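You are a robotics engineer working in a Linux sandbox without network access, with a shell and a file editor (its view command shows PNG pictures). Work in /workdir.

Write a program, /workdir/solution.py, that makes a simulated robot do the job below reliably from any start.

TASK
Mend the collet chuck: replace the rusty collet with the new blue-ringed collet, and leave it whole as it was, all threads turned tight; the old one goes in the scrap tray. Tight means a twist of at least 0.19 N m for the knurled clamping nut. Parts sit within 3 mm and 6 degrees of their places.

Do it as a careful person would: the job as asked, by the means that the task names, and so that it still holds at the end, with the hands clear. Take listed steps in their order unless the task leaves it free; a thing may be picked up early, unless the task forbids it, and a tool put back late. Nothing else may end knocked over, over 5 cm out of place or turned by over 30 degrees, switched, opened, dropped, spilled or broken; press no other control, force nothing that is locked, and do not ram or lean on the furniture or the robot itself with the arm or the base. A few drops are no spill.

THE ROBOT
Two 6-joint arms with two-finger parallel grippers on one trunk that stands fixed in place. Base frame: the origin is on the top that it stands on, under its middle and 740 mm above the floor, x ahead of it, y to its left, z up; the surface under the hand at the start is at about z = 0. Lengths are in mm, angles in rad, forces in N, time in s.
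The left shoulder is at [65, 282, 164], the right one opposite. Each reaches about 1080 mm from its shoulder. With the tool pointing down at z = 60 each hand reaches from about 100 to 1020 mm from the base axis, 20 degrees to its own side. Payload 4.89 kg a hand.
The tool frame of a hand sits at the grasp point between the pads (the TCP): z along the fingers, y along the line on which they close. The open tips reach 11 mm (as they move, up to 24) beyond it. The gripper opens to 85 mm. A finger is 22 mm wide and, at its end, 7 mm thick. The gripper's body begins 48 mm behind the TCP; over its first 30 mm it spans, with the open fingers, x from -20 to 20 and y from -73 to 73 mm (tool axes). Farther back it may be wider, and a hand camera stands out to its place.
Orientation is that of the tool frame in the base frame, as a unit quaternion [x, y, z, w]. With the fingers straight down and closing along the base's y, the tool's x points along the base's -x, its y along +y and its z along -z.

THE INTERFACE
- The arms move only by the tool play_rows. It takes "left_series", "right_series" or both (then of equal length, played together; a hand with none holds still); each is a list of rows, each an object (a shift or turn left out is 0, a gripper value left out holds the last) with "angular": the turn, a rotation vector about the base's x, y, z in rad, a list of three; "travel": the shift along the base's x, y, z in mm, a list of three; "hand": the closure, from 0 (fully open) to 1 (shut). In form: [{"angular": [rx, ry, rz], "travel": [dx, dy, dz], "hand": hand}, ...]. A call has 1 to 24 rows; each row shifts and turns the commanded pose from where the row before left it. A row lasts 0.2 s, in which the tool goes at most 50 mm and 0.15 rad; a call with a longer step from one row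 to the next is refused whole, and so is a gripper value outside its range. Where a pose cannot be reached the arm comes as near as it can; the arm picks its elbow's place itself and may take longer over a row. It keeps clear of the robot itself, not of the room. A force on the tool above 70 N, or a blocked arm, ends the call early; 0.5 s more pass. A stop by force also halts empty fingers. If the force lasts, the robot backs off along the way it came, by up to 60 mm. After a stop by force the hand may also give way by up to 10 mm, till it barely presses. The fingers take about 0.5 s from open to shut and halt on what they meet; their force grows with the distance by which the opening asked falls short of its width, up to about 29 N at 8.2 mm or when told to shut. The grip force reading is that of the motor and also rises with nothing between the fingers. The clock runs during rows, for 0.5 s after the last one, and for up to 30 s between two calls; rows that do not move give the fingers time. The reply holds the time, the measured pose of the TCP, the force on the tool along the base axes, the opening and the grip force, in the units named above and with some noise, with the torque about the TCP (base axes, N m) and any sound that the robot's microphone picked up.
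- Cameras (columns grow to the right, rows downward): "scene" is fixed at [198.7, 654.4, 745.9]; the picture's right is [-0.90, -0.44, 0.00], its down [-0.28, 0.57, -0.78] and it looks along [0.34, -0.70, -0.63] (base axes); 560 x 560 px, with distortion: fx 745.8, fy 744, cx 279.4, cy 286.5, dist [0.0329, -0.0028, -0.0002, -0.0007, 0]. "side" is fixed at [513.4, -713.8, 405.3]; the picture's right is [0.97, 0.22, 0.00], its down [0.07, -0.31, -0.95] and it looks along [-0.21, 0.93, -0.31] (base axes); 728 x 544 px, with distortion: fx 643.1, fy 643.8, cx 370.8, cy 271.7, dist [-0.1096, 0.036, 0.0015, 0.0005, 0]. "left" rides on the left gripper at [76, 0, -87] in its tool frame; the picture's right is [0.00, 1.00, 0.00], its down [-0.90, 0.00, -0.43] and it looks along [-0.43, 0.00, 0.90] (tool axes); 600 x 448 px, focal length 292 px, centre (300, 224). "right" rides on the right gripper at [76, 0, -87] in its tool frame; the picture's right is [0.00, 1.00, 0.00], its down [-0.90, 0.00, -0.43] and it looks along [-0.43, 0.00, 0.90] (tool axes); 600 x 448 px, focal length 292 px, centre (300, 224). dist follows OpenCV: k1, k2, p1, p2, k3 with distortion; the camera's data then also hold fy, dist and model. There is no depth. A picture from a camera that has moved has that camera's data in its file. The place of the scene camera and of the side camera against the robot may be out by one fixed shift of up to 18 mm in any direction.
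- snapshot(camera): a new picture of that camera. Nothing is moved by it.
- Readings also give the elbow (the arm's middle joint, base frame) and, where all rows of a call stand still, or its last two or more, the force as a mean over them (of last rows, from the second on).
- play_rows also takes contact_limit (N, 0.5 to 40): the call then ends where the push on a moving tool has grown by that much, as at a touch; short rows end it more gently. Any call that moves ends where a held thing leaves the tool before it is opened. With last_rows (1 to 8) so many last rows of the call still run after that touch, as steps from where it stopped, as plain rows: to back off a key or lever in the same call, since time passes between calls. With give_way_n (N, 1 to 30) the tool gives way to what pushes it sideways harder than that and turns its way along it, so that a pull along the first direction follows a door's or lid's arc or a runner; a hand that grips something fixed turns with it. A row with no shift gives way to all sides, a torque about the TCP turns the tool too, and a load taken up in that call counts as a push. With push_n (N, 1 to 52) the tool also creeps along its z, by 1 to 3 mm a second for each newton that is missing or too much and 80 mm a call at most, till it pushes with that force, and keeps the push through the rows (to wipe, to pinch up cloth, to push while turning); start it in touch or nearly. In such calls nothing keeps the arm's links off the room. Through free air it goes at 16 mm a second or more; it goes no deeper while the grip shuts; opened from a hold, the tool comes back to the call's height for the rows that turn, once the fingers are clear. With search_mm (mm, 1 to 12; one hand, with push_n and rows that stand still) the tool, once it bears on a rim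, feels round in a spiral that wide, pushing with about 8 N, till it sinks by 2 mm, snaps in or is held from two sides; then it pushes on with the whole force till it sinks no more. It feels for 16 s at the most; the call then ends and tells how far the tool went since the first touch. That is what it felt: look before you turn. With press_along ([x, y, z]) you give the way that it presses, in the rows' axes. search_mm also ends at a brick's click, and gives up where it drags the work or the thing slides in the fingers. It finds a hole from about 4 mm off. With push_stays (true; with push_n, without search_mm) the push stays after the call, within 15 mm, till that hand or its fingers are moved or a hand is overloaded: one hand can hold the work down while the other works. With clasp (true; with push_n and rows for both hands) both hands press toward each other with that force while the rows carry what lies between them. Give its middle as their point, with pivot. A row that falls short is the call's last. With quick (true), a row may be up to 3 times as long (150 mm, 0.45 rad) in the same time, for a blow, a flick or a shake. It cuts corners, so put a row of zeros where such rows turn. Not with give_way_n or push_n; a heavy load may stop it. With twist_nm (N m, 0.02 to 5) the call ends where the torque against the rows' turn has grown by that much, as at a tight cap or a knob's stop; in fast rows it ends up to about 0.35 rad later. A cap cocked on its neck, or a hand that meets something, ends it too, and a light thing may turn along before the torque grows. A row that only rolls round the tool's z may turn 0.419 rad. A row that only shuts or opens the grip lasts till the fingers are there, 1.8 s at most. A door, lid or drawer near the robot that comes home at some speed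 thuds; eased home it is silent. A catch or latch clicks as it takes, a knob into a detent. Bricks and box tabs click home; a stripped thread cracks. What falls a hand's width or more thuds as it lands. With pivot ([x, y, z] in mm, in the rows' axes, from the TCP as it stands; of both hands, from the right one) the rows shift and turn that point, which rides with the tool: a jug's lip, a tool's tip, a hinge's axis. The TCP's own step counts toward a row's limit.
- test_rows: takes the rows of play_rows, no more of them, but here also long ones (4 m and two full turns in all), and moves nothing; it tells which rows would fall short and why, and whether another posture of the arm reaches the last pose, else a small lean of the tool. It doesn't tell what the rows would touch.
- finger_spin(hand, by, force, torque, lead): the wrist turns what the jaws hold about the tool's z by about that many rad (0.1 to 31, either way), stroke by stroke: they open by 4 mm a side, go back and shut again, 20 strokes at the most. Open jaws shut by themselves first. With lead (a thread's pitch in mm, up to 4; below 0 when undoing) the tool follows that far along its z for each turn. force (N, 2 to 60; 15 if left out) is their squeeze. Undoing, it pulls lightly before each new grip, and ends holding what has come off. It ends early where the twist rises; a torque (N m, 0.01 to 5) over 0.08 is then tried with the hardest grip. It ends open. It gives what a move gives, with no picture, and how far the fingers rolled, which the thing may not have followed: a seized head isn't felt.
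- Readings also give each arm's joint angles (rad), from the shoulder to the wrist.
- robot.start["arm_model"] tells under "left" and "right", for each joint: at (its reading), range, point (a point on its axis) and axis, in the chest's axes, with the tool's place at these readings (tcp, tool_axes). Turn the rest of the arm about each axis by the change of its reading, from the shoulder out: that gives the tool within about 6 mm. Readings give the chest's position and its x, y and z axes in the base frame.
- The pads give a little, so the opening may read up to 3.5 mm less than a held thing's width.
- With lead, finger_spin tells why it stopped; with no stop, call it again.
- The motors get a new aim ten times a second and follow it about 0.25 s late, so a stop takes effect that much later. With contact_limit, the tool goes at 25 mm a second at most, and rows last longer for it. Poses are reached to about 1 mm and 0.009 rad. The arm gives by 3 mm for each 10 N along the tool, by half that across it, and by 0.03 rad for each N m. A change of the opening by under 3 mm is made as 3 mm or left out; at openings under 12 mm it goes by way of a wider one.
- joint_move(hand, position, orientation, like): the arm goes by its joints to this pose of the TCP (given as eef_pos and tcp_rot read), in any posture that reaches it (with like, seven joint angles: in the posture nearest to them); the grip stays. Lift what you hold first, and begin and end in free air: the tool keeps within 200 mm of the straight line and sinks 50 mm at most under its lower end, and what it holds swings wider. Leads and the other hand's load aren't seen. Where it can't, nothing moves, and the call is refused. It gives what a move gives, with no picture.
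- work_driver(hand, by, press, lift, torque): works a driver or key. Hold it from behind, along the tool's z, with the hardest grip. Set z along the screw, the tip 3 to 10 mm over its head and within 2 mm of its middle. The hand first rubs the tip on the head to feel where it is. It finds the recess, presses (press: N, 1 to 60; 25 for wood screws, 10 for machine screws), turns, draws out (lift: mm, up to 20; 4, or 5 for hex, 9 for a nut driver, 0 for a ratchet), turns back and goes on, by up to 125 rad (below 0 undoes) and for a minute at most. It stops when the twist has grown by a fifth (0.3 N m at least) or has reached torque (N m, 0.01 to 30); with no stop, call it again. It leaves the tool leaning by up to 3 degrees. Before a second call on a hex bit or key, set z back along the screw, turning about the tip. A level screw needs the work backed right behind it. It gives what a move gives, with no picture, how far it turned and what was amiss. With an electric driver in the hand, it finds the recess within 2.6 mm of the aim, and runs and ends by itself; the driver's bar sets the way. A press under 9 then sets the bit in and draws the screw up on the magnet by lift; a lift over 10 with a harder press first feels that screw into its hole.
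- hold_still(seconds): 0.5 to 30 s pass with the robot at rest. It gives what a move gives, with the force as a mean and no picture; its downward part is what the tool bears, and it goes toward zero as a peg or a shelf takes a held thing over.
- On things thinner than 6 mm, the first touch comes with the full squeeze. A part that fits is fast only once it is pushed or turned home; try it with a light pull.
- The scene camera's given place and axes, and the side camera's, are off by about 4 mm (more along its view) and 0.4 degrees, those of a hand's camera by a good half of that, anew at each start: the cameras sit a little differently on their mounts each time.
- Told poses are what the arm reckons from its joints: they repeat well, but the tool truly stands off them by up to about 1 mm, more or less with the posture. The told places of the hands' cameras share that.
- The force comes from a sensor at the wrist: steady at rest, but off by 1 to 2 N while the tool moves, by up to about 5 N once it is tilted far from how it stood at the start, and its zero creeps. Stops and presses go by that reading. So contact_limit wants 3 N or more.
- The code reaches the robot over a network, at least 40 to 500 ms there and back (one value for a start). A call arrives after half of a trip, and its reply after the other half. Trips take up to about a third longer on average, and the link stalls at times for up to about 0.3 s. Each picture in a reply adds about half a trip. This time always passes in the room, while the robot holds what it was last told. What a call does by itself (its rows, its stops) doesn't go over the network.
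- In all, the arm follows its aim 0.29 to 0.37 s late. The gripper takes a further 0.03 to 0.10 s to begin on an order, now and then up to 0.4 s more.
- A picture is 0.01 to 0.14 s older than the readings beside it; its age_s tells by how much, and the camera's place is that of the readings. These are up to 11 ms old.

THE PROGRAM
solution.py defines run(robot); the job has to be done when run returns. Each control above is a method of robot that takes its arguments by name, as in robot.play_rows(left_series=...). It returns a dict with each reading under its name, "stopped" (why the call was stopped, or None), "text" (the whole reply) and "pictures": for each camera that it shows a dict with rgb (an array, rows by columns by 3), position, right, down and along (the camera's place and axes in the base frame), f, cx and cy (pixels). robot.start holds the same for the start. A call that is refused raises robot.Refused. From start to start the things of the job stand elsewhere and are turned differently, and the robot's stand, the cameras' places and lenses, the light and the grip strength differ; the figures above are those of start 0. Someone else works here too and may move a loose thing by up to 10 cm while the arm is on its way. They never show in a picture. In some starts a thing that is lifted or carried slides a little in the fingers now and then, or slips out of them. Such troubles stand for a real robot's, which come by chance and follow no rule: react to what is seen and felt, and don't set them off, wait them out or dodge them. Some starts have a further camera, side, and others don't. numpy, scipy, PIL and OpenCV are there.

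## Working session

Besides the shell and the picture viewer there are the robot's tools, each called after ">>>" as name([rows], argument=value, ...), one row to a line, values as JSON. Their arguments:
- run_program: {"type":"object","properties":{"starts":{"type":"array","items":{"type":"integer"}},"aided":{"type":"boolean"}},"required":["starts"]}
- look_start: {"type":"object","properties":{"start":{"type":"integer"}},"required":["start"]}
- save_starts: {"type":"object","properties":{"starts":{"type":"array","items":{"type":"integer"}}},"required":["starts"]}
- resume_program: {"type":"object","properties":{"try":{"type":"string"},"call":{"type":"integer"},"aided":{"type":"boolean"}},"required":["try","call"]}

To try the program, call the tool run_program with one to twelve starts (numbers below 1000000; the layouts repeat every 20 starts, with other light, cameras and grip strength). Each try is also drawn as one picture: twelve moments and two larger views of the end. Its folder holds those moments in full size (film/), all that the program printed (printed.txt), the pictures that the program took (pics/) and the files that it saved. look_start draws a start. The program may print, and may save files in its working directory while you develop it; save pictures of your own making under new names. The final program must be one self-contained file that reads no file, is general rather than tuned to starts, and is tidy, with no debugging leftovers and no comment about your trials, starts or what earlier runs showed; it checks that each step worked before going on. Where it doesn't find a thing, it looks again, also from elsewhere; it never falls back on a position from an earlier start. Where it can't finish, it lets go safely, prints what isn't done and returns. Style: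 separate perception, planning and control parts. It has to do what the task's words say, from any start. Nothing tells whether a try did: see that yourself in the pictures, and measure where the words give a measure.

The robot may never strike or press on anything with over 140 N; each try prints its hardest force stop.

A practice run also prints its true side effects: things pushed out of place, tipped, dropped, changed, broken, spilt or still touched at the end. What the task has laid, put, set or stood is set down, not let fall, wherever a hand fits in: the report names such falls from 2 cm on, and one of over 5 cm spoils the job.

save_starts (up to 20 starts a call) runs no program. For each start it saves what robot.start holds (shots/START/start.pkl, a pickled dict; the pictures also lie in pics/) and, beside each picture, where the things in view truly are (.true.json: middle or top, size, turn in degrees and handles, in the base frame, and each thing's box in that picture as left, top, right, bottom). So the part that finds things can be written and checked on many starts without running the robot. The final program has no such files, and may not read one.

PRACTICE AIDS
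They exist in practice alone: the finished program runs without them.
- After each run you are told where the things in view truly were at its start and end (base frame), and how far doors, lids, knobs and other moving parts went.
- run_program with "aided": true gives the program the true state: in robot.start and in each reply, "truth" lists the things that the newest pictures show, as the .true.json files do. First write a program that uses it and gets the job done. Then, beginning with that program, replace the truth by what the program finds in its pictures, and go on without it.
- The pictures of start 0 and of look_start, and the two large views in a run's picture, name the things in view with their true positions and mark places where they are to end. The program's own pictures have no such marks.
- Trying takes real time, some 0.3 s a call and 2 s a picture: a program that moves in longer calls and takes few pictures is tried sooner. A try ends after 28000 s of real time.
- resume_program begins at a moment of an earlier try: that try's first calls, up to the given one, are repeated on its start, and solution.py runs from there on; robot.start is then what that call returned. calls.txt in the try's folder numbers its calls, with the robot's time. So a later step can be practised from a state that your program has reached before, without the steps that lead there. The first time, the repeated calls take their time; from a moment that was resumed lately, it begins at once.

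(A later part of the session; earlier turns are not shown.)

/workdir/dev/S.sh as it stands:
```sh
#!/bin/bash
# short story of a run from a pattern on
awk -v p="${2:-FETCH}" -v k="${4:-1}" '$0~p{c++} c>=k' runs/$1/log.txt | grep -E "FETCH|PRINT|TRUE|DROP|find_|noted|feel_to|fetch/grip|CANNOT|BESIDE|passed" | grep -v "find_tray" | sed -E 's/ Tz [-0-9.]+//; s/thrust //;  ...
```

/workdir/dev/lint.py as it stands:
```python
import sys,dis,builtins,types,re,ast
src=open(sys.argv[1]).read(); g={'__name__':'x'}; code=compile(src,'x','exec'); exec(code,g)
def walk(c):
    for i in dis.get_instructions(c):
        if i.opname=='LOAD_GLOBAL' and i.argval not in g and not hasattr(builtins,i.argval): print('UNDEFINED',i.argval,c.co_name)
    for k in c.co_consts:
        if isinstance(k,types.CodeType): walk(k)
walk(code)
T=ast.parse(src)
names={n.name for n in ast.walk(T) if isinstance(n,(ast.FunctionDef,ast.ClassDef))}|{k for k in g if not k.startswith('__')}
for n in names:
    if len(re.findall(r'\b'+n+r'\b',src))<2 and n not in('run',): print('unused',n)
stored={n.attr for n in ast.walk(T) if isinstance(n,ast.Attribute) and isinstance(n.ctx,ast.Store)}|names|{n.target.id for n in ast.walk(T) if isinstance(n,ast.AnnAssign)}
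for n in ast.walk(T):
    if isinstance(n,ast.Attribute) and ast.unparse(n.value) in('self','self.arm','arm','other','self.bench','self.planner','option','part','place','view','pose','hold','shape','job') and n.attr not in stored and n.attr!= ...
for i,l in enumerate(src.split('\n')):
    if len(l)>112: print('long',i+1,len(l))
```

```bash
cd /workdir; dev/S.sh 019_start6 DROP 400 2 | grep -v "None\|again\|CANNOT\|BESIDE" | cut -c1-90 | head -110; grep "CANNOT\|BESIDE" runs/019_start6/log.txt | tail -12
```

```text
DROP new collet rho 27 in
PRINT The new collet: it slipped out of the fingers.
 TRUE new blue-ringed collet [297.0,-147.0,22.0] yaw -4.0 tilt 180
 loose new collet [296.4,-145.8,22.3] tilt 3.14 fit 0.56 col 0.67 
FETCH new collet at call 143
 loose new collet [297.7,-146.6,22.3] tilt 3.14 fit 0.56 col 0.95 
149 l close_in 430.2 [308.9,-157.7,27.6] -0.79 0.77 w 54.7 !
PRINT The new collet: the fingers did not get round it.
 loose new collet [297.5,-146.6,22.3] tilt 3.14 fit 0.55 col 0.98 
FETCH new collet at call 152
 loose new collet [296.9,-147.0,22.3] tilt 3.14 fit 0.55 col 0.98 
165 r close_in 473.4 [308.3,-158.1,28.2] -0.79 0.77 w 54.0 !
PRINT The new collet: the fingers did not get round it.
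 loose new collet [296.9,-147.0,22.3] tilt 3.14 fit 0.53 col 0.98 
FETCH new collet at call 168
 TRUE leaflet [536.0,-118.0,133.0] yaw -103.0 tilt 0
 loose new collet [297.0,-146.7,22.3] tilt 3.14 fit 0.55 col 0.95 
174 r close_in 497.1 [309.7,-147.1,25.3] -0.0 0.77 w 54.0 
176 r fetch 502.8 [310.0,-147.2,25.5] -0.0 0.77 w 32.8 
186 r stand_on 526.6 [349.9,190.2,29.6] -0.78 -0.82 w 32.8 !
 TRUE new blue-ringed collet [343.0,183.0,15.0] yaw -147.0 tilt 82
 loose new collet [343.5,182.3,14.9] tilt 1.44 hd -0.86 fit 0.41 
 loose new collet [346.7,186.3,14.9] tilt 1.44 hd -0.77 fit 0.43 col 0.86 
 leaning new collet [347.5,187.3,18.7] tilt 1.41 hd -0.78 fit 0.40 
FETCH new collet at call 209
 loose new collet [348.8,188.0,14.9] tilt 1.44 hd -0.80 fit 0.36 col 0.81 
 loose new collet [348.3,186.9,14.9] tilt 1.44 hd -0.78 fit 0.40 col 0.81 
 loose new collet [346.5,186.1,14.8] tilt 1.44 hd -0.75 fit 0.40 col 0.86 
 leaning new collet [347.8,186.9,17.1] tilt 1.39 hd -0.79 fit 0.40 
 loose new collet [346.7,186.0,14.9] tilt 1.44 hd -0.76 fit 0.39 col 0.83 
260 l close_in 833.9 [357.8,175.7,34.5] -0.78 0.0 w 54.4 
 loose new collet [343.7,183.0,14.9] tilt 1.44 hd -0.87 fit 0.49 col 0.34 
 loose new collet [348.5,187.9,14.9] tilt 1.44 hd -0.79 fit 0.40 col 0.81 
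 loose new collet [346.9,186.7,14.9] tilt 1.44 hd -0.80 fit 0.45 col 0.90 
 leaning new collet [347.4,188.2,18.5] tilt 1.43 hd -0.77 fit 0.41 
 loose new collet [343.6,183.0,14.9] tilt 1.44 hd -0.84 fit 0.37 
 loose new collet [343.8,183.0,14.9] tilt 1.44 hd -0.89 fit 0.36 col 0.95 
 loose new collet [343.8,183.5,14.9] tilt 1.44 hd -0.86 fit 0.50 
 loose new collet [346.9,186.1,14.9] tilt 1.44 hd -0.86 fit 0.45 col 0.88 
 loose new collet [343.6,182.6,14.9] tilt 1.44 hd -0.89 fit 0.37 col 0.85 
 loose new collet [343.0,182.5,14.9] tilt 1.44 hd -0.87 fit 0.39 col 0.60 
 loose new collet [343.9,183.9,14.9] tilt 1.44 hd -0.86 fit 0.43 col 0.51 
 leaning new collet [344.7,182.4,12.9] tilt 1.41 hd -0.88 fit 0.42 
PRINT The new collet: it does not stay in its place.
 loose new collet [344.0,183.8,14.9] tilt 1.44 hd -0.87 fit 0.43 col 0.53 
FETCH new collet at call 336
 loose new collet [344.0,182.2,14.9] tilt 1.44 hd -0.86 fit 0.46 
 loose new collet [342.9,182.8,14.9] tilt 1.44 hd -0.86 fit 0.37 col 0.51 
 loose new collet [347.0,184.5,14.9] tilt 1.44 hd -0.86 fit 0.40 col 0.89 
 loose new collet [343.7,182.1,14.9] tilt 1.44 hd -0.87 fit 0.43 col 0.60 
 leaning new collet [343.4,182.3,14.7] tilt 1.49 hd -0.86 fit 0.45 
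366 r close_in 1231.1 [353.5,170.4,35.6] -0.86 0.0 w 54.4 
 loose new collet [343.5,182.2,14.9] tilt 1.44 hd -0.88 fit 0.46 col 0.57 
368 r fetch 1235.6 [353.5,170.4,36.0] -0.86 0.01 w 32.0 
375 r stand_on 1253.5 [406.2,131.9,36.2] 1.57 -0.0 w 32.0 !
 TRUE new blue-ringed collet [407.0,117.0,15.0] yaw -8.0 tilt 82
 loose new collet [405.9,117.4,15.0] tilt 1.44 hd 1.55 fit 0.45 
FETCH new collet at call 378
 loose new collet [405.9,117.7,15.0] tilt 1.44 hd 1.56 fit 0.48 
 loose new collet [406.1,117.7,15.0] tilt 1.44 hd 1.55 fit 0.47 
 loose new collet [406.6,118.1,15.0] tilt 1.44 hd 1.57 fit 0.44 
 leaning new collet [406.3,117.8,14.9] tilt 1.44 hd 1.55 fit 0.44 
 loose new collet [406.4,117.9,14.9] tilt 1.44 hd 1.55 fit 0.54 
 loose new collet [406.9,116.8,15.0] tilt 1.44 hd 1.54 fit 0.53 
 loose new collet [406.2,117.6,15.0] tilt 1.44 hd 1.56 fit 0.44 
453 r close_in 1508.4 [406.8,132.0,35.0] 1.55 0.0 w 54.4 
 loose new collet [406.3,117.1,15.0] tilt 1.44 hd 1.57 fit 0.42 
455 r fetch 1514.0 [406.8,131.9,34.9] 1.55 0.0 w 32.0 
462 r stand_on 1532.6 [357.6,120.5,35.3] -1.18 0.0 w 32.0 !
 TRUE new blue-ringed collet [352.0,136.0,15.0] yaw -165.0 tilt 82
 loose new collet [352.1,135.1,15.0] tilt 1.44 hd -1.18 fit 0.45 
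FETCH new collet at call 465
 loose new collet [351.8,135.5,14.9] tilt 1.44 hd -1.18 fit 0.49 col 0.22 
471 r close_in 1556.6 [362.1,110.3,29.5] -1.17 0.77 w 54.4 
473 r fetch 1562.4 [362.3,110.2,29.9] -1.17 0.77 w 32.0 
 held new collet [333.5,-228.2,84.7] tilt 0.01 fit 0.61 d [-0.2,-2.6,-0.2] col 0.89 
481 r stand_on 1581.5 [333.3,-215.1,51.3] -1.57 -0.67 w 32.0 !
 TRUE new blue-ringed collet [334.0,-227.0,22.0] yaw 135.0 tilt 0
 loose new collet [333.4,-228.1,22.0] fit 0.68 
FETCH new collet at call 484
 loose new collet [333.2,-226.9,22.0] fit 0.60 col 0.98 
491 r close_in 1600.5 [333.5,-227.1,56.7] -0.0 0.0 w 54.4 
 TRUE new blue-ringed collet [274.0,-272.0,22.0] yaw 127.0 tilt 0
 loose new collet [273.2,-271.5,22.0] fit 0.60 col 0.99 
 loose new collet [273.6,-271.9,22.0] fit 0.61 col 0.99 
499 r close_in 1612.5 [273.7,-272.8,56.4] -0.0 -0.0 w 54.4 
 loose new collet [273.7,-272.0,22.0] fit 0.61 
501 r fetch 1614.9 [273.6,-272.9,56.6] -0.0 -0.0 w 32.8 
 held new collet [220.4,-100.2,110.8] tilt 0.01 fit 0.58 d [0.2,0.1,-0.2] 
508 r stand_on 1629.5 [219.3,-100.0,103.8] 0.79 -0.01 w 32.8 !
 TRUE new blue-ringed collet [220.0,-100.0,69.0] yaw 172.0 tilt 0
 on_chuck new collet [219.6,-99.6,68.8] tilt 0.02 fit 0.54 d [-0.2,0.6,-0.2] col 0.97 
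PRINT Done: put in the new collet.
FETCH ring at call 511
 loose ring [120.6,85.1,4.7] fit 0.55 col 0.91 
 noted [122.1,81.3,4.7] tilt 3.13 fit 0.72
524 r close_in 1659.9 [118.5,91.5,24.0] -1.18 -0.77 w 61.9 
 loose ring [121.9,80.8,4.8] tilt 3.14 fit 0.61 col 0.98 
 noted [121.9,80.8,4.8] tilt 3.14 fit 0.61
526 r fetch 1666.1 [118.5,91.6,24.1] -1.18 -0.77 w 40.9 
 held ring [117.9,151.9,83.7] tilt 1.56 hd 2.35 fit 0.53 d [-0.0,0.4,0.6] col 0.89 
 held ring [351.7,135.0,82.5] tilt 1.57 hd 1.96 fit 0.52 d [-0.4,0.5,-1.0] col 0.94 
 held ring [405.9,116.0,83.1] tilt 1.57 hd 1.57 fit 0.53 d [0.0,0.2,-0.3] col 0.95 
 held ring [352.3,187.6,83.4] tilt 1.58 hd 1.96 fit 0.53 d [-0.0,-0.5,-0.2] col 0.94 
 held ring [153.4,116.3,84.0] tilt 1.57 hd 2.75 fit 0.52 d [-0.4,0.4,0.1] col 0.93 
PRINT The ring: no hand can get there.
 held ring [405.9,115.0,84.0] tilt 1.58 hd 1.57 fit 0.53 d [0.2,-0.4,0.6] col 0.94 
 held ring [352.1,188.3,82.3] tilt 1.58 hd 1.96 fit 0.53 d [-0.4,-0.1,-0.5] col 0.94 
PRINT The ring: no hand can get there.
 held ring [118.2,151.3,83.4] tilt 1.58 hd 2.36 fit 0.53 d [0.1,-0.1,-0.2] col 0.94 
      BESIDE left 1 [465. 591. 490.]
582   CANNOT left [465. 591. 490.] 0.71 0.0 4
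      BESIDE left -82 [465. 591. 490.]
      BESIDE left -5 [465. 591. 340.]
583   CANNOT left [465. 591. 340.] 0.71 0.0 6
      BESIDE left -82 [465. 591. 340.]
      BESIDE left -51 [304. 331. 640.]
      BESIDE left -85 [304. 331. 640.]
      BESIDE right -70 [360. 115.  32.]
      BESIDE right -72 [104. 166.  32.]
      BESIDE right -64 [104. 166.  32.]
618   CANNOT right [104. 166.  32.] 2.36 0.82 23
```

```bash
cd /workdir; ls; ls dev src; wc -l src/*; cat dev/build.sh; cat src/head.py src/parts.py
```

```text
dev
pics
runs
shots
solution.py
src
start0
dev:
L.sh
S.sh
a.jpg
aided.py
build.sh
common.py
debug.py
drops.py
ed.py
ev.py
k.py
lib0.py
lint.py
m.py
m_scene0.jpg
m_scene1.jpg
m_side0.jpg
m_side1.jpg
mkresume.py
mont.py
prof.py
resume.py
rings.pkl
shape.py
shape2.py
src_016
t.py
t2.py
t3.py
t30.py
t31.py
t32.py
t33.py
t34.py
t35.py
t4.py

src:
ctl.py
find.py
head.py
kin.py
parts.py
plan.py
see.py
  567 src/ctl.py
  238 src/find.py
   42 src/head.py
  187 src/kin.py
   76 src/parts.py
  290 src/plan.py
  179 src/see.py
 1579 total
#!/bin/bash
cd /workdir
cat src/{head,parts,see,find,kin,plan,ctl}.py > dev/k.py
cat dev/k.py "$@" > solution.py
python3 dev/lint.py dev/k.py; wc -l dev/k.py
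"""Mends the collet chuck: nut and thrust ring off, rusty collet to the tray, new one in, shut tight.

Things are found by fitting their outlines to the pictures of the hand cameras. Each part is
looked at again just before it is gripped, in the fingers, and after it has been put down.
"""
import contextlib
import itertools
import math
from functools import cache, cached_property
from typing import NamedTuple

import cv2
import numpy as np
from scipy import ndimage
from scipy.optimize import least_squares, minimize
from scipy.spatial.transform import Rotation

UP = np.array([0.0, 0.0, 1.0])
LEVEL = np.eye(3)[:2]
ROUND = np.linspace(0, 2 * math.pi, 48, endpoint=False)


def unit(v):
    return v / (np.linalg.norm(v, axis=-1, keepdims=True) + 1e-12)


def point(xy, z):
    return np.array([xy[0], xy[1], z], float)


def direction(heading, tilt):
    return np.array([math.sin(tilt) * math.cos(heading), math.sin(tilt) * math.sin(heading), math.cos(tilt)])


def level_gap(a, b):
    return math.hypot(a[0] - b[0], a[1] - b[1])


def wrap(angle):
    return (angle + math.pi) % (2 * math.pi) - math.pi


# ======================================================================
# The parts
# ======================================================================

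class Part(NamedTuple):
    """A turned part. Lengths are in mm, heights count from its middle."""
    name: str
    profile: tuple          # (radius, height) from the lower bore edge round the outside to the upper
    colours: tuple          # of the faces between those corners; None where it tells nothing
    marking: str = ''       # the colour that it is known by
    fit: float = 0.0        # the least edge fit that counts as seeing it
    waist: float = 0.0      # the height at which it is gripped
    bite: float = 0.0       # how far the finger tips reach beyond the waist
    lip: float = 0.0        # the length of a bore that is short enough to see through

    @property
    def radius(self):
        return max(r for r, _ in self.profile)

    @property
    def half(self):
        return self.profile[-1][1]

    @property
    def opening(self):
        """The opening with which fingers come to it and leave it."""
        return 2 * self.radius + 21

    @property
    def lying(self):
        """Its tilt when it lies on its side."""
        (r0, z0), (r1, z1) = self.profile[1:3]
        return math.atan2(z1 - z0, r1 - r0)


class Place(NamedTuple):
    """Where a part's middle is, which way its top points, and how well its edges fit there."""
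    at: np.ndarray
    axis: np.ndarray = UP
    fit: float = 0.0

    @property
    def tilt(self):
        return math.acos(np.clip(self.axis[2], -1, 1))

    def change_to(self, other):
        """How far the part has moved from here to there, in mm; a turn counts as at its rim."""
        return np.linalg.norm(other.at - self.at) + 20 * np.linalg.norm(other.axis - self.axis)


COLLET = ((8, -22), (12.3, -21.8), (16.5, 10), (16.5, 16.3), (16.5, 19), (14.5, 22.3), (7.9, 22))
NEW = Part('new collet', COLLET, ('steel', None, 'blue', None, None, 'steel'), 'blue',
           fit=0.36, waist=14.5, bite=4.0)
OLD = NEW._replace(name='rusty collet', colours=('rust', 'rust', None, None, 'rust', 'rust'),
                   marking='rust', fit=0.3)
RING = Part('thrust ring', ((10.9, -2.6), (20.0, -4.7), (20.5, 3.6), (19.2, 4.8), (10.9, 4.7)),
            ('brass', 'brass', None, 'brass'), 'brass', fit=0.4, bite=10.0, lip=7.3)
NUT = Part('nut', ((22, -19), (29, -17.5), (29, 16.4), (26, 19.4), (13.4, 19)),
           ('black',) * 4, 'black', fit=0.36, waist=3.0, bite=12.0, lip=4.3)
FLANGE = Part('flange', ((51.5, -1.5), (50.7, 0)), (None,))

GROOVE = (16.0, 3.8)                                                 # under the ring: radius, depth
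PITCH = 1.5                                                          # of the nut's thread
THREAD_TURNS = 4.0
SEAT = {FLANGE: 28.5, OLD: 69.0, NEW: 69.0, RING: 94.3, NUT: 85.0}   # middles in the whole chuck
REST = {**SEAT, NUT: SEAT[NUT] + PITCH * THREAD_TURNS}               # and when they are just put on
ENTRY = {NEW: 77.0, RING: 91.0, NUT: 99.0}                           # the chuck's top before that
CHUCK_STEPS = ((88, 18), (53, 36), (31, 62), (20, 76))               # its bulk as (radius, height)
TIGHT = 0.19                                                         # N m
TRAY_SIZE = (138.0, 108.0, 30.0)
TRAY_FLOOR = 4.0
TRAY_PLAY = 20.0                                                     # a collet may stand off its middle
BENCH = ((-80.0, 720.0), (-640.0, 640.0))                            # the x and y that are mapped
CELL = 3.0
```

```bash
cd /workdir; cat src/ctl.py
```

```text
# ======================================================================
# Control: one arm
# ======================================================================

ROW_MM = 30.0
GENTLE_MM = 18.0
ROW_RAD = 0.135
ROWS_PER_CALL = 24


class Trouble(Exception):
    """Something has not worked, and may be tried again."""


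class Slip(Trouble):
    """The held part has left the fingers."""


class Unfinished(Exception):
    """The job can't go on."""


class Arm:
    """One arm with its gripper and its hand camera."""

    def __init__(self, robot, side):
        self.robot, self.side, self.reply = robot, side, robot.start
        self.shape = ArmShape(robot.start['arm_model'][side], np.array(robot.start['chest position']))
        self.mount = np.zeros(6)
        self.chuck = None       # the chuck's axis as this arm reckons it
        self.hold = None

    def read(self, name):
        return np.array(self.reply[f'{self.side}_{name}'], float)

    @property
    def at(self):
        return self.read('eef_pos')

    @property
    def rotation(self):
        return Rotation.from_quat(self.read('tcp_rot'))

    @property
    def pose(self):
        yaw, pitch, _ = (self.rotation * TOOL_DOWN.inv()).as_euler('ZYX')
        return Pose(self.at, yaw, pitch)

    @property
    def width(self):
        return float(self.read('gripper_width'))

    @property
    def held_place(self):
        return self.hold.place(self.at, self.rotation)

    def call(self, control, **arguments):
        """Runs one of the robot's controls; gives the reason for which it stopped, if it did."""
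        try:
            self.reply = getattr(self.robot, control)(**arguments)
        except self.robot.Refused as refusal:
            raise Trouble(f'{control} was refused: {refusal}') from refusal
        stopped = self.reply['stopped'] or ''
        if self.hold and ('left the tool' in stopped or self.width < self.hold.part.radius):
            self.hold = None
            raise Slip('it slipped out of the fingers')
        return stopped

    def play(self, rows, **limits):
        for first in range(0, len(rows), ROWS_PER_CALL):
            series = {f'{self.side}_series': rows[first:first + ROWS_PER_CALL]}
            stopped = self.call('play_rows', **series, **limits)
            if stopped:
                return stopped
        return ''

    def rows_through(self, poses):
        frames = [(self.at, self.rotation)] + [(pose.at, pose.rotation) for pose in poses]
        return [{'travel': (at1 - at0).tolist(), 'angular': (turn1 * turn0.inv()).as_rotvec().tolist()}
                for (at0, turn0), (at1, turn1) in zip(frames, frames[1:])]

    def eased_rows(self, goal, width, step):
        start = self.pose
        count = math.ceil(1.5 * max(np.linalg.norm(goal.at - start.at) / step,
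                                    self.shape.sweep(start, goal) / ROW_RAD, 1))
        rows = self.rows_through([self.shape.between(start, goal, share * share * (3 - 2 * share))
                                  for share in np.arange(1, count + 1) / count])
        if width is not None and not self.hold:
            rows[0]['hand'] = 1 - width / OPEN
        return rows + [{}]

    def can_follow(self, way):
        """Whether the robot finds a whole way in reach and clear of itself."""
        poses = way[::-math.ceil(len(way) / ROWS_PER_CALL)][::-1]
        try:
            reply = self.robot.test_rows(**{f'{self.side}_series': self.rows_through(poses)})
        except self.robot.Refused:
            return False
        return 'fall short' not in reply['text']

    def move(self, goal, width=None, step=ROW_MM):
        """Eases the tool through free air to a pose; where it falls short, it goes back."""
        start = self.pose
        if self.play(self.eased_rows(goal, width, step)):
            raise Trouble(f'the {self.side} hand was stopped on its way')
        if not self.pose.is_near(goal, 4, 0.06):
            self.play(self.eased_rows(start, None, step))
            raise Trouble(f'the {self.side} hand fell short of its pose')

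    def feel_to(self, goal, limit, beyond=0.0):
        """Goes straight to a point, and slowly on downward, until a touch; tells if there was one."""
        early = 6.0 if beyond else 0.0
        rows = []
        for travel, step in ((goal + early * UP - self.at, 5.0), (-(early + beyond) * UP, 1.5)):
            count = math.ceil(np.linalg.norm(travel) / step)
            rows += [{'travel': (travel / count).tolist()} for _ in range(count)]
        return bool(self.play(rows, contact_limit=limit))

    def close_in(self, pose):
        """Takes the open fingers from where they wait to a grip."""
        if self.feel_to(pose.at, 6) or not self.pose.is_near(pose, 3, 0.06):
            raise Trouble('the fingers did not get round it')

    def grip(self, width):
        self.play([{'hand': 1 - width / OPEN}])

    def back_off(self):
        """Draws empty fingers back along their length, and lifts a held part straight up."""
        goal = self.pose.at_height(self.at[2] + STANDOFF) if self.hold else self.pose.backed(STANDOFF)
        self.move(goal, step=GENTLE_MM)

    def let_go(self):
        part, self.hold = self.hold.part, None
        self.grip(part.opening)
        self.back_off()

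    def spin(self, by, **limits):
        """Turns the nut along its thread; gives the angle that was turned and the reason to stop."""
        stopped = self.call('finger_spin', hand=self.side, by=by, force=30,
                            lead=math.copysign(PITCH, by), **limits)
        return float(self.reply.get('fingers rolled', 0)), stopped

    def twist(self, limit):
        """Grips, twists clockwise up to a limit, and lets go; gives the torque that was borne."""
        unloaded = self.read('torque')[2]
        self.grip(0)
        borne = 0.0
        for _ in range(8):
            self.play([{'angular': [0, 0, -0.012]}, {}, {}])
            borne = max(borne, self.read('torque')[2] - unloaded)
            if borne > limit:
                break
        self.grip(OPEN)
        return borne

    def look(self):
        in_the_way = [self.at + self.rotation.apply(corners) for corners in hand_solids(self.width)]
        if self.hold:
            in_the_way.append(solid(self.hold.part, self.held_place))
        return View(self.robot.snapshot(camera=self.side)['pictures'][self.side], self.mount, in_the_way)

    def look_with_part(self):
        """Takes a picture, and notes from it how the part sits in the fingers."""
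        view, part = self.look(), self.hold.part
        place = find_held(view, part, self.held_place, self.rotation.apply([0, 1, 0]))
        if place:
            self.hold = Hold.of(part, place, self.at, self.rotation)
        return view


# ======================================================================
# Control: the job
# ======================================================================

TRIES = 10
LOOKS = 6
WHOLE_THREAD = 2 * math.pi * THREAD_TURNS


class Job:
    """The steps of the repair; each one looks whether it has worked."""

    def __init__(self, robot):
        self.arms = {side: Arm(robot, side) for side in OTHER}
        self.arm = self.arms['left']        # the one at work
        self.option = None                  # what it last set out for
        self.bench = BenchMap()
        self.planner = Planner({side: arm.shape for side, arm in self.arms.items()}, self.bench)
        self.screwed_on = WHOLE_THREAD      # how far the nut is on its thread, in rad
        self.borne = 0.0                    # the twist that it was last tried with

    def steps(self):
        return [
            ('find the chuck, the scrap tray and the new collet', self.survey),
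            ('take off the nut', lambda: self.bring(NUT, self.set_aside, self.is_aside)),
            ('take off the thrust ring', lambda: self.bring(RING, self.set_aside, self.is_aside)),
            ('put the rusty collet in the tray', lambda: self.bring(OLD, self.scrap, self.is_scrapped)),
            ('put in the new collet', lambda: self.bring(NEW, self.fit, self.is_seated)),
            ('put on the thrust ring', lambda: self.bring(RING, self.fit, self.is_seated)),
            ('put on the nut and tighten it', lambda: self.bring(NUT, self.screw_on, self.is_tight)),
        ]

    # Going about

    def travel(self, option, width=None, make_room=True):
        """Takes a hand to an option's stop, the other arm out of its way; tells if there was a way."""
        arm, other = self.arms[option.side], self.arms[OTHER[option.side]]
        for stops in self.planner.routes(arm.side, arm.pose, option.stop, arm.hold):
            way = arm.shape.along([arm.pose, *stops, option.pose])
            for park in self.planner.parks_clear_of(arm.side, way, other.pose) if make_room else ():
                if self.travel(Option(park, side=other.side), make_room=False):
                    break
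            if self.planner.room_beside(arm.side, way, other.pose) > -AMPLE and arm.can_follow(way):
                for stop in stops:
                    arm.move(stop, width, GENTLE_MM if arm.hold else ROW_MM)
                return True
        return False

    def rate(self, options, width, part=None, side=None):
        """The best option with its hand; the hand at work, little turned, is favoured."""
        handed = []
        for option in options:
            for hand in [side or option.side] if side or option.side else self.arms:
                arm = self.arms[hand]
                roll = arm.shape.roll(option.pose)
                cost = 0.7 * (abs(roll) + abs(roll - arm.shape.roll(arm.pose))) + 2 * (arm is not self.arm)
                handed.append(option._replace(side=hand, cost=option.cost + cost))
        return self.planner.best(handed, width, part)

    def go(self, options, width, part=None, side=None):
        """Goes to the best option that a hand can get to; a hand that is hemmed in comes out first."""
        first = self.arm
        for failed in range(min(2 * len(options), TRIES)):
            if failed == 3:
                hub = Pose(point(self.bench.chuck, OVER), first.shape.heading(self.bench.chuck))
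                self.travel(Option(hub, side=first.side))
            option = self.rate(options, width, part, side)
            if option is None:
                break
            self.arm, self.option = self.arms[option.side], option
            if self.travel(option, width):
                return option
            self.planner.failures.append(option)
        raise Trouble('no hand can get there')

    def carry_over(self, spots, height):
        """Brings the held part to a height over one of some (spot, cost), and looks."""
        hold = self.arm.hold
        self.go([setting_down(hold, spot, yaw, height)._replace(cost=cost)
                 for spot, cost in spots for yaw in (self.arm.pose.yaw, *YAWS)],
                hold.part.opening, hold.part, self.arm.side)
        return self.arm.look_with_part()

    # Finding things

    def survey(self):
        for arm in self.arms.values():
            arm.move(arm.pose.at_height(max(HIGH, arm.at[2])), OPEN)
        views, nuts, trays = [], [], []
        for view in self.views_from([lookout] for lookout in self.planner.lookouts()):
            views.append(view)
            nuts += filter(None, [find_chuck(view)])
            trays += filter(None, [find_tray(view)])
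            if len(views) >= 4 and nuts and any(tray.fit > 0.6 for tray in trays):
                break
        if not nuts or not trays:
            raise Unfinished(f'the {"scrap tray" if nuts else "chuck"} is not to be seen')
        self.bench.chuck = max(nuts, key=lambda nut: nut.fit).at[:2]
        self.bench.tray = max(trays, key=lambda tray: tray.fit)
        spinner = self.planner.spinner()
        for side in (OTHER[spinner], spinner):
            self.measure_chuck(self.arms[side])
        for part in (OLD, RING, NUT):
            self.bench.parts[part] = Place(point(self.bench.chuck, SEAT[part]))
        self.search(NEW, views)

    def views_from(self, choices, side=None):
        """A picture for each choice of poses that a hand can get to; the bench is mapped from them."""
        for options in choices:
            try:
                self.go(options, OPEN, side=side)
            except Trouble:
                continue
            view = self.arm.look()
            self.bench.add(view)
            yield view

    def measure_chuck(self, arm):
        """Finds the chuck's axis, and with it how this arm's camera sits on its mount."""
        chuck = self.bench.chuck
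        for turn in (2.0, 1.5, 2.4):
            choices = [[Option(Pose(point(chuck, z), arm.shape.heading(chuck) + roll + more), 20 * abs(more))
                        for more in (0, -0.3, 0.3, -0.6, 0.6)]
                       for roll, z in ((0, 190), (turn, 135), (0, 122), (-turn, 135))]
            found = calibrate(list(self.views_from(choices, arm.side)), chuck)
            if found:
                arm.mount, arm.chuck = found
                self.bench.chuck = arm.chuck
                return
        raise Unfinished(f'the {arm.side} camera does not make out the chuck')

    def sight(self, part, view):
        """Where a picture shows a part, or None."""
        last, place = self.bench.parts[part], None
        if level_gap(last.at, self.bench.chuck) < 45:
            place = find_on_chuck(view, part, self.arm.chuck)
        elif level_gap(last.at, self.bench.tray.at) < 90:
            tray = find_tray(view)
            if tray and tray.fit > 0.5:
                self.bench.tray = tray
                place = find_in_tray(view, part, tray)
        place = place or find_loose(view, part)
        again = find_again(view, part, last) if last.fit else None
        if again and again.fit > (place.fit + 0.07 if place else 0):
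            place = again
        return self.note(part, place, [view])

    def note(self, part, place, views):
        """Puts a place that was found on the map, with the ring the right way round, and gives it."""
        if place and part is RING:
            top = self.bench.parts[RING].axis
            for view in views:
                top = ring_top(view, place, top)
            place = place._replace(axis=top)
        if place:
            self.bench.parts[part] = place
        return place

    def inspect(self, part, spot):
        """Looks at a spot from one side after another, until it is plain how a part rests there."""
        views, found = [], []
        for view in self.views_from(viewpoints(spot, OVER, yaws[:2]) for yaws in np.split(YAWS, 4)):
            views.append(view)
            found.append(self.sight(part, view))
            if is_plain(part, found[-1]):
                return found[-1]
        if len(views) > 1:
            found.append(find_leaning(views, part, spot))
        return self.note(part, max(filter(None, found), key=lambda p: p.fit, default=None), views)

    def search(self, part, views=()):
        """Looks for a part all over the bench, and from close by at whatever might be it."""
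        fallen, tried = part in self.bench.parts, []
        lookouts = self.views_from([lookout] for lookout in self.planner.lookouts())
        for view in itertools.chain(views, lookouts):
            for spot in [spot for spot in likely_spots(view, part, fallen)
                         if all(level_gap(spot, other) > 25 for other in tried)][:2]:
                tried.append(spot)
                if fallen:
                    place = self.inspect(part, spot)
                else:
                    close = list(self.views_from([viewpoints(spot, 130)]))
                    place = close and self.note(part, find_loose(close[0], part), close)
                if place:
                    return place
        raise Unfinished(f'the {part.name} is not to be seen')

    def locate(self, part):
        """Finds a part: from where the hand is, else from all round its last place, else anywhere."""
        return (self.sight(part, self.arm.look()) or self.inspect(part, self.bench.parts[part].at)
                or self.search(part))

    # Moving a part

    def bring(self, part, put, is_there):
        """Fetches a part and puts it somewhere, until it is seen to be there."""
        self.planner.failures.clear()
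        for _ in range(TRIES):
            try:
                if not self.arm.hold:
                    self.fetch(part)
                put()
            except Trouble as trouble:
                print(f'The {part.name}: {trouble}.')
                self.recover(part, trouble)
            if not self.arm.hold and is_there(part, self.locate(part)):
                return
        raise Unfinished(f'the {part.name} is not in its place after {TRIES} tries')

    def recover(self, part, trouble):
        """Gets the hand free and empty again."""
        if isinstance(trouble, Slip):
            self.bench.parts[part] = Place(point(self.arm.at, part.half))
        else:
            self.planner.failures.append(self.option)
        try:
            if not self.arm.hold:
                self.arm.grip(part.opening)
            if self.arm.at[2] < OVER - 20:
                self.arm.back_off()
            if self.arm.hold:
                self.set_aside()
        except Slip as slip:
            self.recover(part, slip)
        except Trouble as further:
            print(f'The {part.name}: {further}.')

    def grips_for(self, part, place):
        """The grips from which the part can go on to where it is wanted."""
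        options = grips(part, place)
        if part is NUT and self.screwed_on:
            spinner = self.planner.spinner()
            return [option._replace(side=spinner) for option in options if not option.pose.pitch]
        if part is OLD:
            goal = self.rate([option._replace(cost=option.cost + cost)
                              for spot, cost in tray_spots(self.bench.tray)
                              for option in grips(part, Place(spot + part.half * UP))], part.opening, part)
            if goal is None:
                raise Unfinished('no hand reaches the scrap tray')
            return [option._replace(side=goal.side, cost=200 * abs(option.pose.pitch - goal.pose.pitch))
                    for option in options]
        return options

    def reach_for(self, part):
        """Brings open fingers round a part, following it if it is moved meanwhile; gives its place."""
        place = self.bench.parts[part]
        for _ in range(LOOKS):
            option = self.go(self.grips_for(part, place), part.opening, part)
            before, place = place, self.sight(part, self.arm.look())
            if place and before.change_to(place) < 4:
                self.arm.close_in(gripping(part, place, option.pose.yaw, option.pose.pitch).pose)
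                before, place = place, self.sight(part, self.arm.look()) or place
                if before.change_to(place) < 4:
                    return place
                self.arm.back_off()
            if not is_plain(part, place):
                self.planner.failures.append(option)
                place = self.inspect(part, (place or before).at) or self.search(part)
        raise Trouble('it does not stay in its place')

    def fetch(self, part):
        """Ends with the part loose in the hand at work."""
        place = self.reach_for(part)
        arm = self.arm
        hold = Hold.of(part, place, arm.at, arm.rotation).centred()
        if part is NUT and not self.is_aside(part, place):
            self.unscrew()
        else:
            arm.grip(0)
        if not -6 < arm.width - 2 * part.radius < 2.5:
            raise Trouble(f'the fingers closed to {arm.width:.0f} mm, which is not its width')
        arm.hold = hold

    def unscrew(self):
        """Turns the nut back until a light pull lifts it off."""
        left = self.screwed_on and self.screwed_on + 2.0
        for _ in range(2 * TRIES):
            if left > 0.5:
                turned, stopped = self.arm.spin(-float(np.clip(left, 2.5, 31)))
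                left = 0.0 if 'come off' in stopped else left + turned
                self.screwed_on = max(left, 0.0)
                continue
            start = self.arm.pose
            self.arm.grip(0)
            if not self.arm.play([{'travel': [0, 0, 1.5]}] * 5, contact_limit=10):
                self.screwed_on = 0.0
                return
            self.arm.grip(NUT.opening)
            self.arm.move(start)
            left = 2.5
        raise Trouble('it does not come off its thread')

    def stand_on(self, foot, leeway):
        """Lowers the held part until it rests on a point, and lets go of it there."""
        arm = self.arm
        pose = arm.hold.standing_on(foot, arm.pose.yaw)
        arm.move(pose.at_height(arm.at[2]))
        touched = arm.feel_to(pose.at, 4, beyond=leeway + 3)
        if not touched or arm.at[2] - pose.at[2] > leeway:
            raise Trouble('it met something above its place' if touched else 'it found nothing to rest on')
        self.bench.parts[arm.hold.part] = arm.held_place
        arm.let_go()

    def set_aside(self):
        part = self.arm.hold.part
        spots = self.planner.free_spots(self.arm.side, part)
        while spots:
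            view = self.carry_over(spots, SMALL + HEADROOM)
            spot = point(self.arm.held_place.at, 0)
            if is_bare(view, spot, part.radius + 20):
                return self.stand_on(spot, 10)
            spots = [(other, cost) for other, cost in spots if level_gap(other, spot) > 30]
        raise Trouble('there is no bare spot for it')

    def scrap(self):
        """Stands the held part in the tray, following the tray if it is moved meanwhile."""
        height = 60
        for _ in range(LOOKS):
            before = self.bench.tray
            tray = find_tray(self.carry_over(tray_spots(before), height))
            self.bench.tray = tray or before
            if tray and tray.fit > 0.35 and before.change_to(tray) < 8 and height == 60:
                return self.stand_on(point(self.arm.held_place.at, TRAY_FLOOR), 10)
            height = 60 if tray and tray.fit > 0.35 else 200
        raise Trouble('the scrap tray is not to be seen')

    def fit(self):
        """Puts the held part on the chuck; one that is held askew is stood up for a new grip."""
        arm, part = self.arm, self.arm.hold.part
        foot = point(arm.chuck, REST[part] - part.half)
        if abs(arm.hold.swing) < 0.2:
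            self.carry_over([(foot, 0.0)], ENTRY[part] + 12 - foot[2])
        if abs(arm.hold.swing) > 0.12:
            self.set_aside()
        else:
            self.stand_on(foot, 4.5)

    def screw_on(self):
        """Puts the nut on its thread and turns it until it bears well over the twist asked for."""
        self.borne = 0.0
        self.fit()
        if self.is_aside(NUT, self.locate(NUT)):
            return
        arm = self.arms[self.planner.spinner()]
        loose, home = (Place(point(arm.chuck, z)) for z in (REST[NUT], SEAT[NUT]))
        option = self.go([gripping(NUT, loose, yaw) for yaw in YAWS], OPEN, NUT, arm.side)
        arm.close_in(option.pose)
        while self.screwed_on < 2 * WHOLE_THREAD and self.borne < 1.3 * TIGHT:
            turned, stopped = arm.spin(31, torque=2.4 * TIGHT)
            self.screwed_on += max(turned, 2.0)
            if stopped:
                arm.move(gripping(NUT, home, option.pose.yaw).pose, OPEN)
                self.borne = arm.twist(1.7 * TIGHT)
        arm.back_off()

    # Checks

    def is_aside(self, part, place):
        return level_gap(place.at, self.bench.chuck) > part.radius

    def is_scrapped(self, part, place):
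        return level_gap(place.at, self.bench.tray.at) < TRAY_SIZE[1] / 2 + part.radius / 2

    def is_seated(self, part, place):
        return (level_gap(place.at, self.arm.chuck) < 2.5 and abs(place.at[2] - SEAT[part]) < 2.5
                and place.tilt < 0.1)

    def is_tight(self, part, place):
        return (self.is_seated(part, place) and self.screwed_on > 0.8 * WHOLE_THREAD
                and self.borne >= 1.3 * TIGHT)

    def stand_clear(self):
        """Sets down what is still held, and raises both hands."""
        with contextlib.suppress(Trouble):
            if self.arm.hold:
                self.set_aside()
        for arm in self.arms.values():
            with contextlib.suppress(Trouble):
                if arm.hold:
                    arm.feel_to(point(arm.at, 10), 4)
                    arm.let_go()
                arm.move(arm.pose.at_height(max(HIGH, arm.at[2])), OPEN)


def run(robot):
    job = Job(robot)
    steps = job.steps()
    try:
        while steps:
            name, step = steps[0]
            step()
            print(f'Done: {name}.')
            del steps[0]
        print(f'The nut bore a twist of {job.borne:.2f} N m.')
    except (Trouble, Unfinished) as trouble:
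        print(f'Stopped: {trouble}. Not done: {"; ".join(name for name, _ in steps)}.')
    job.stand_clear()
```

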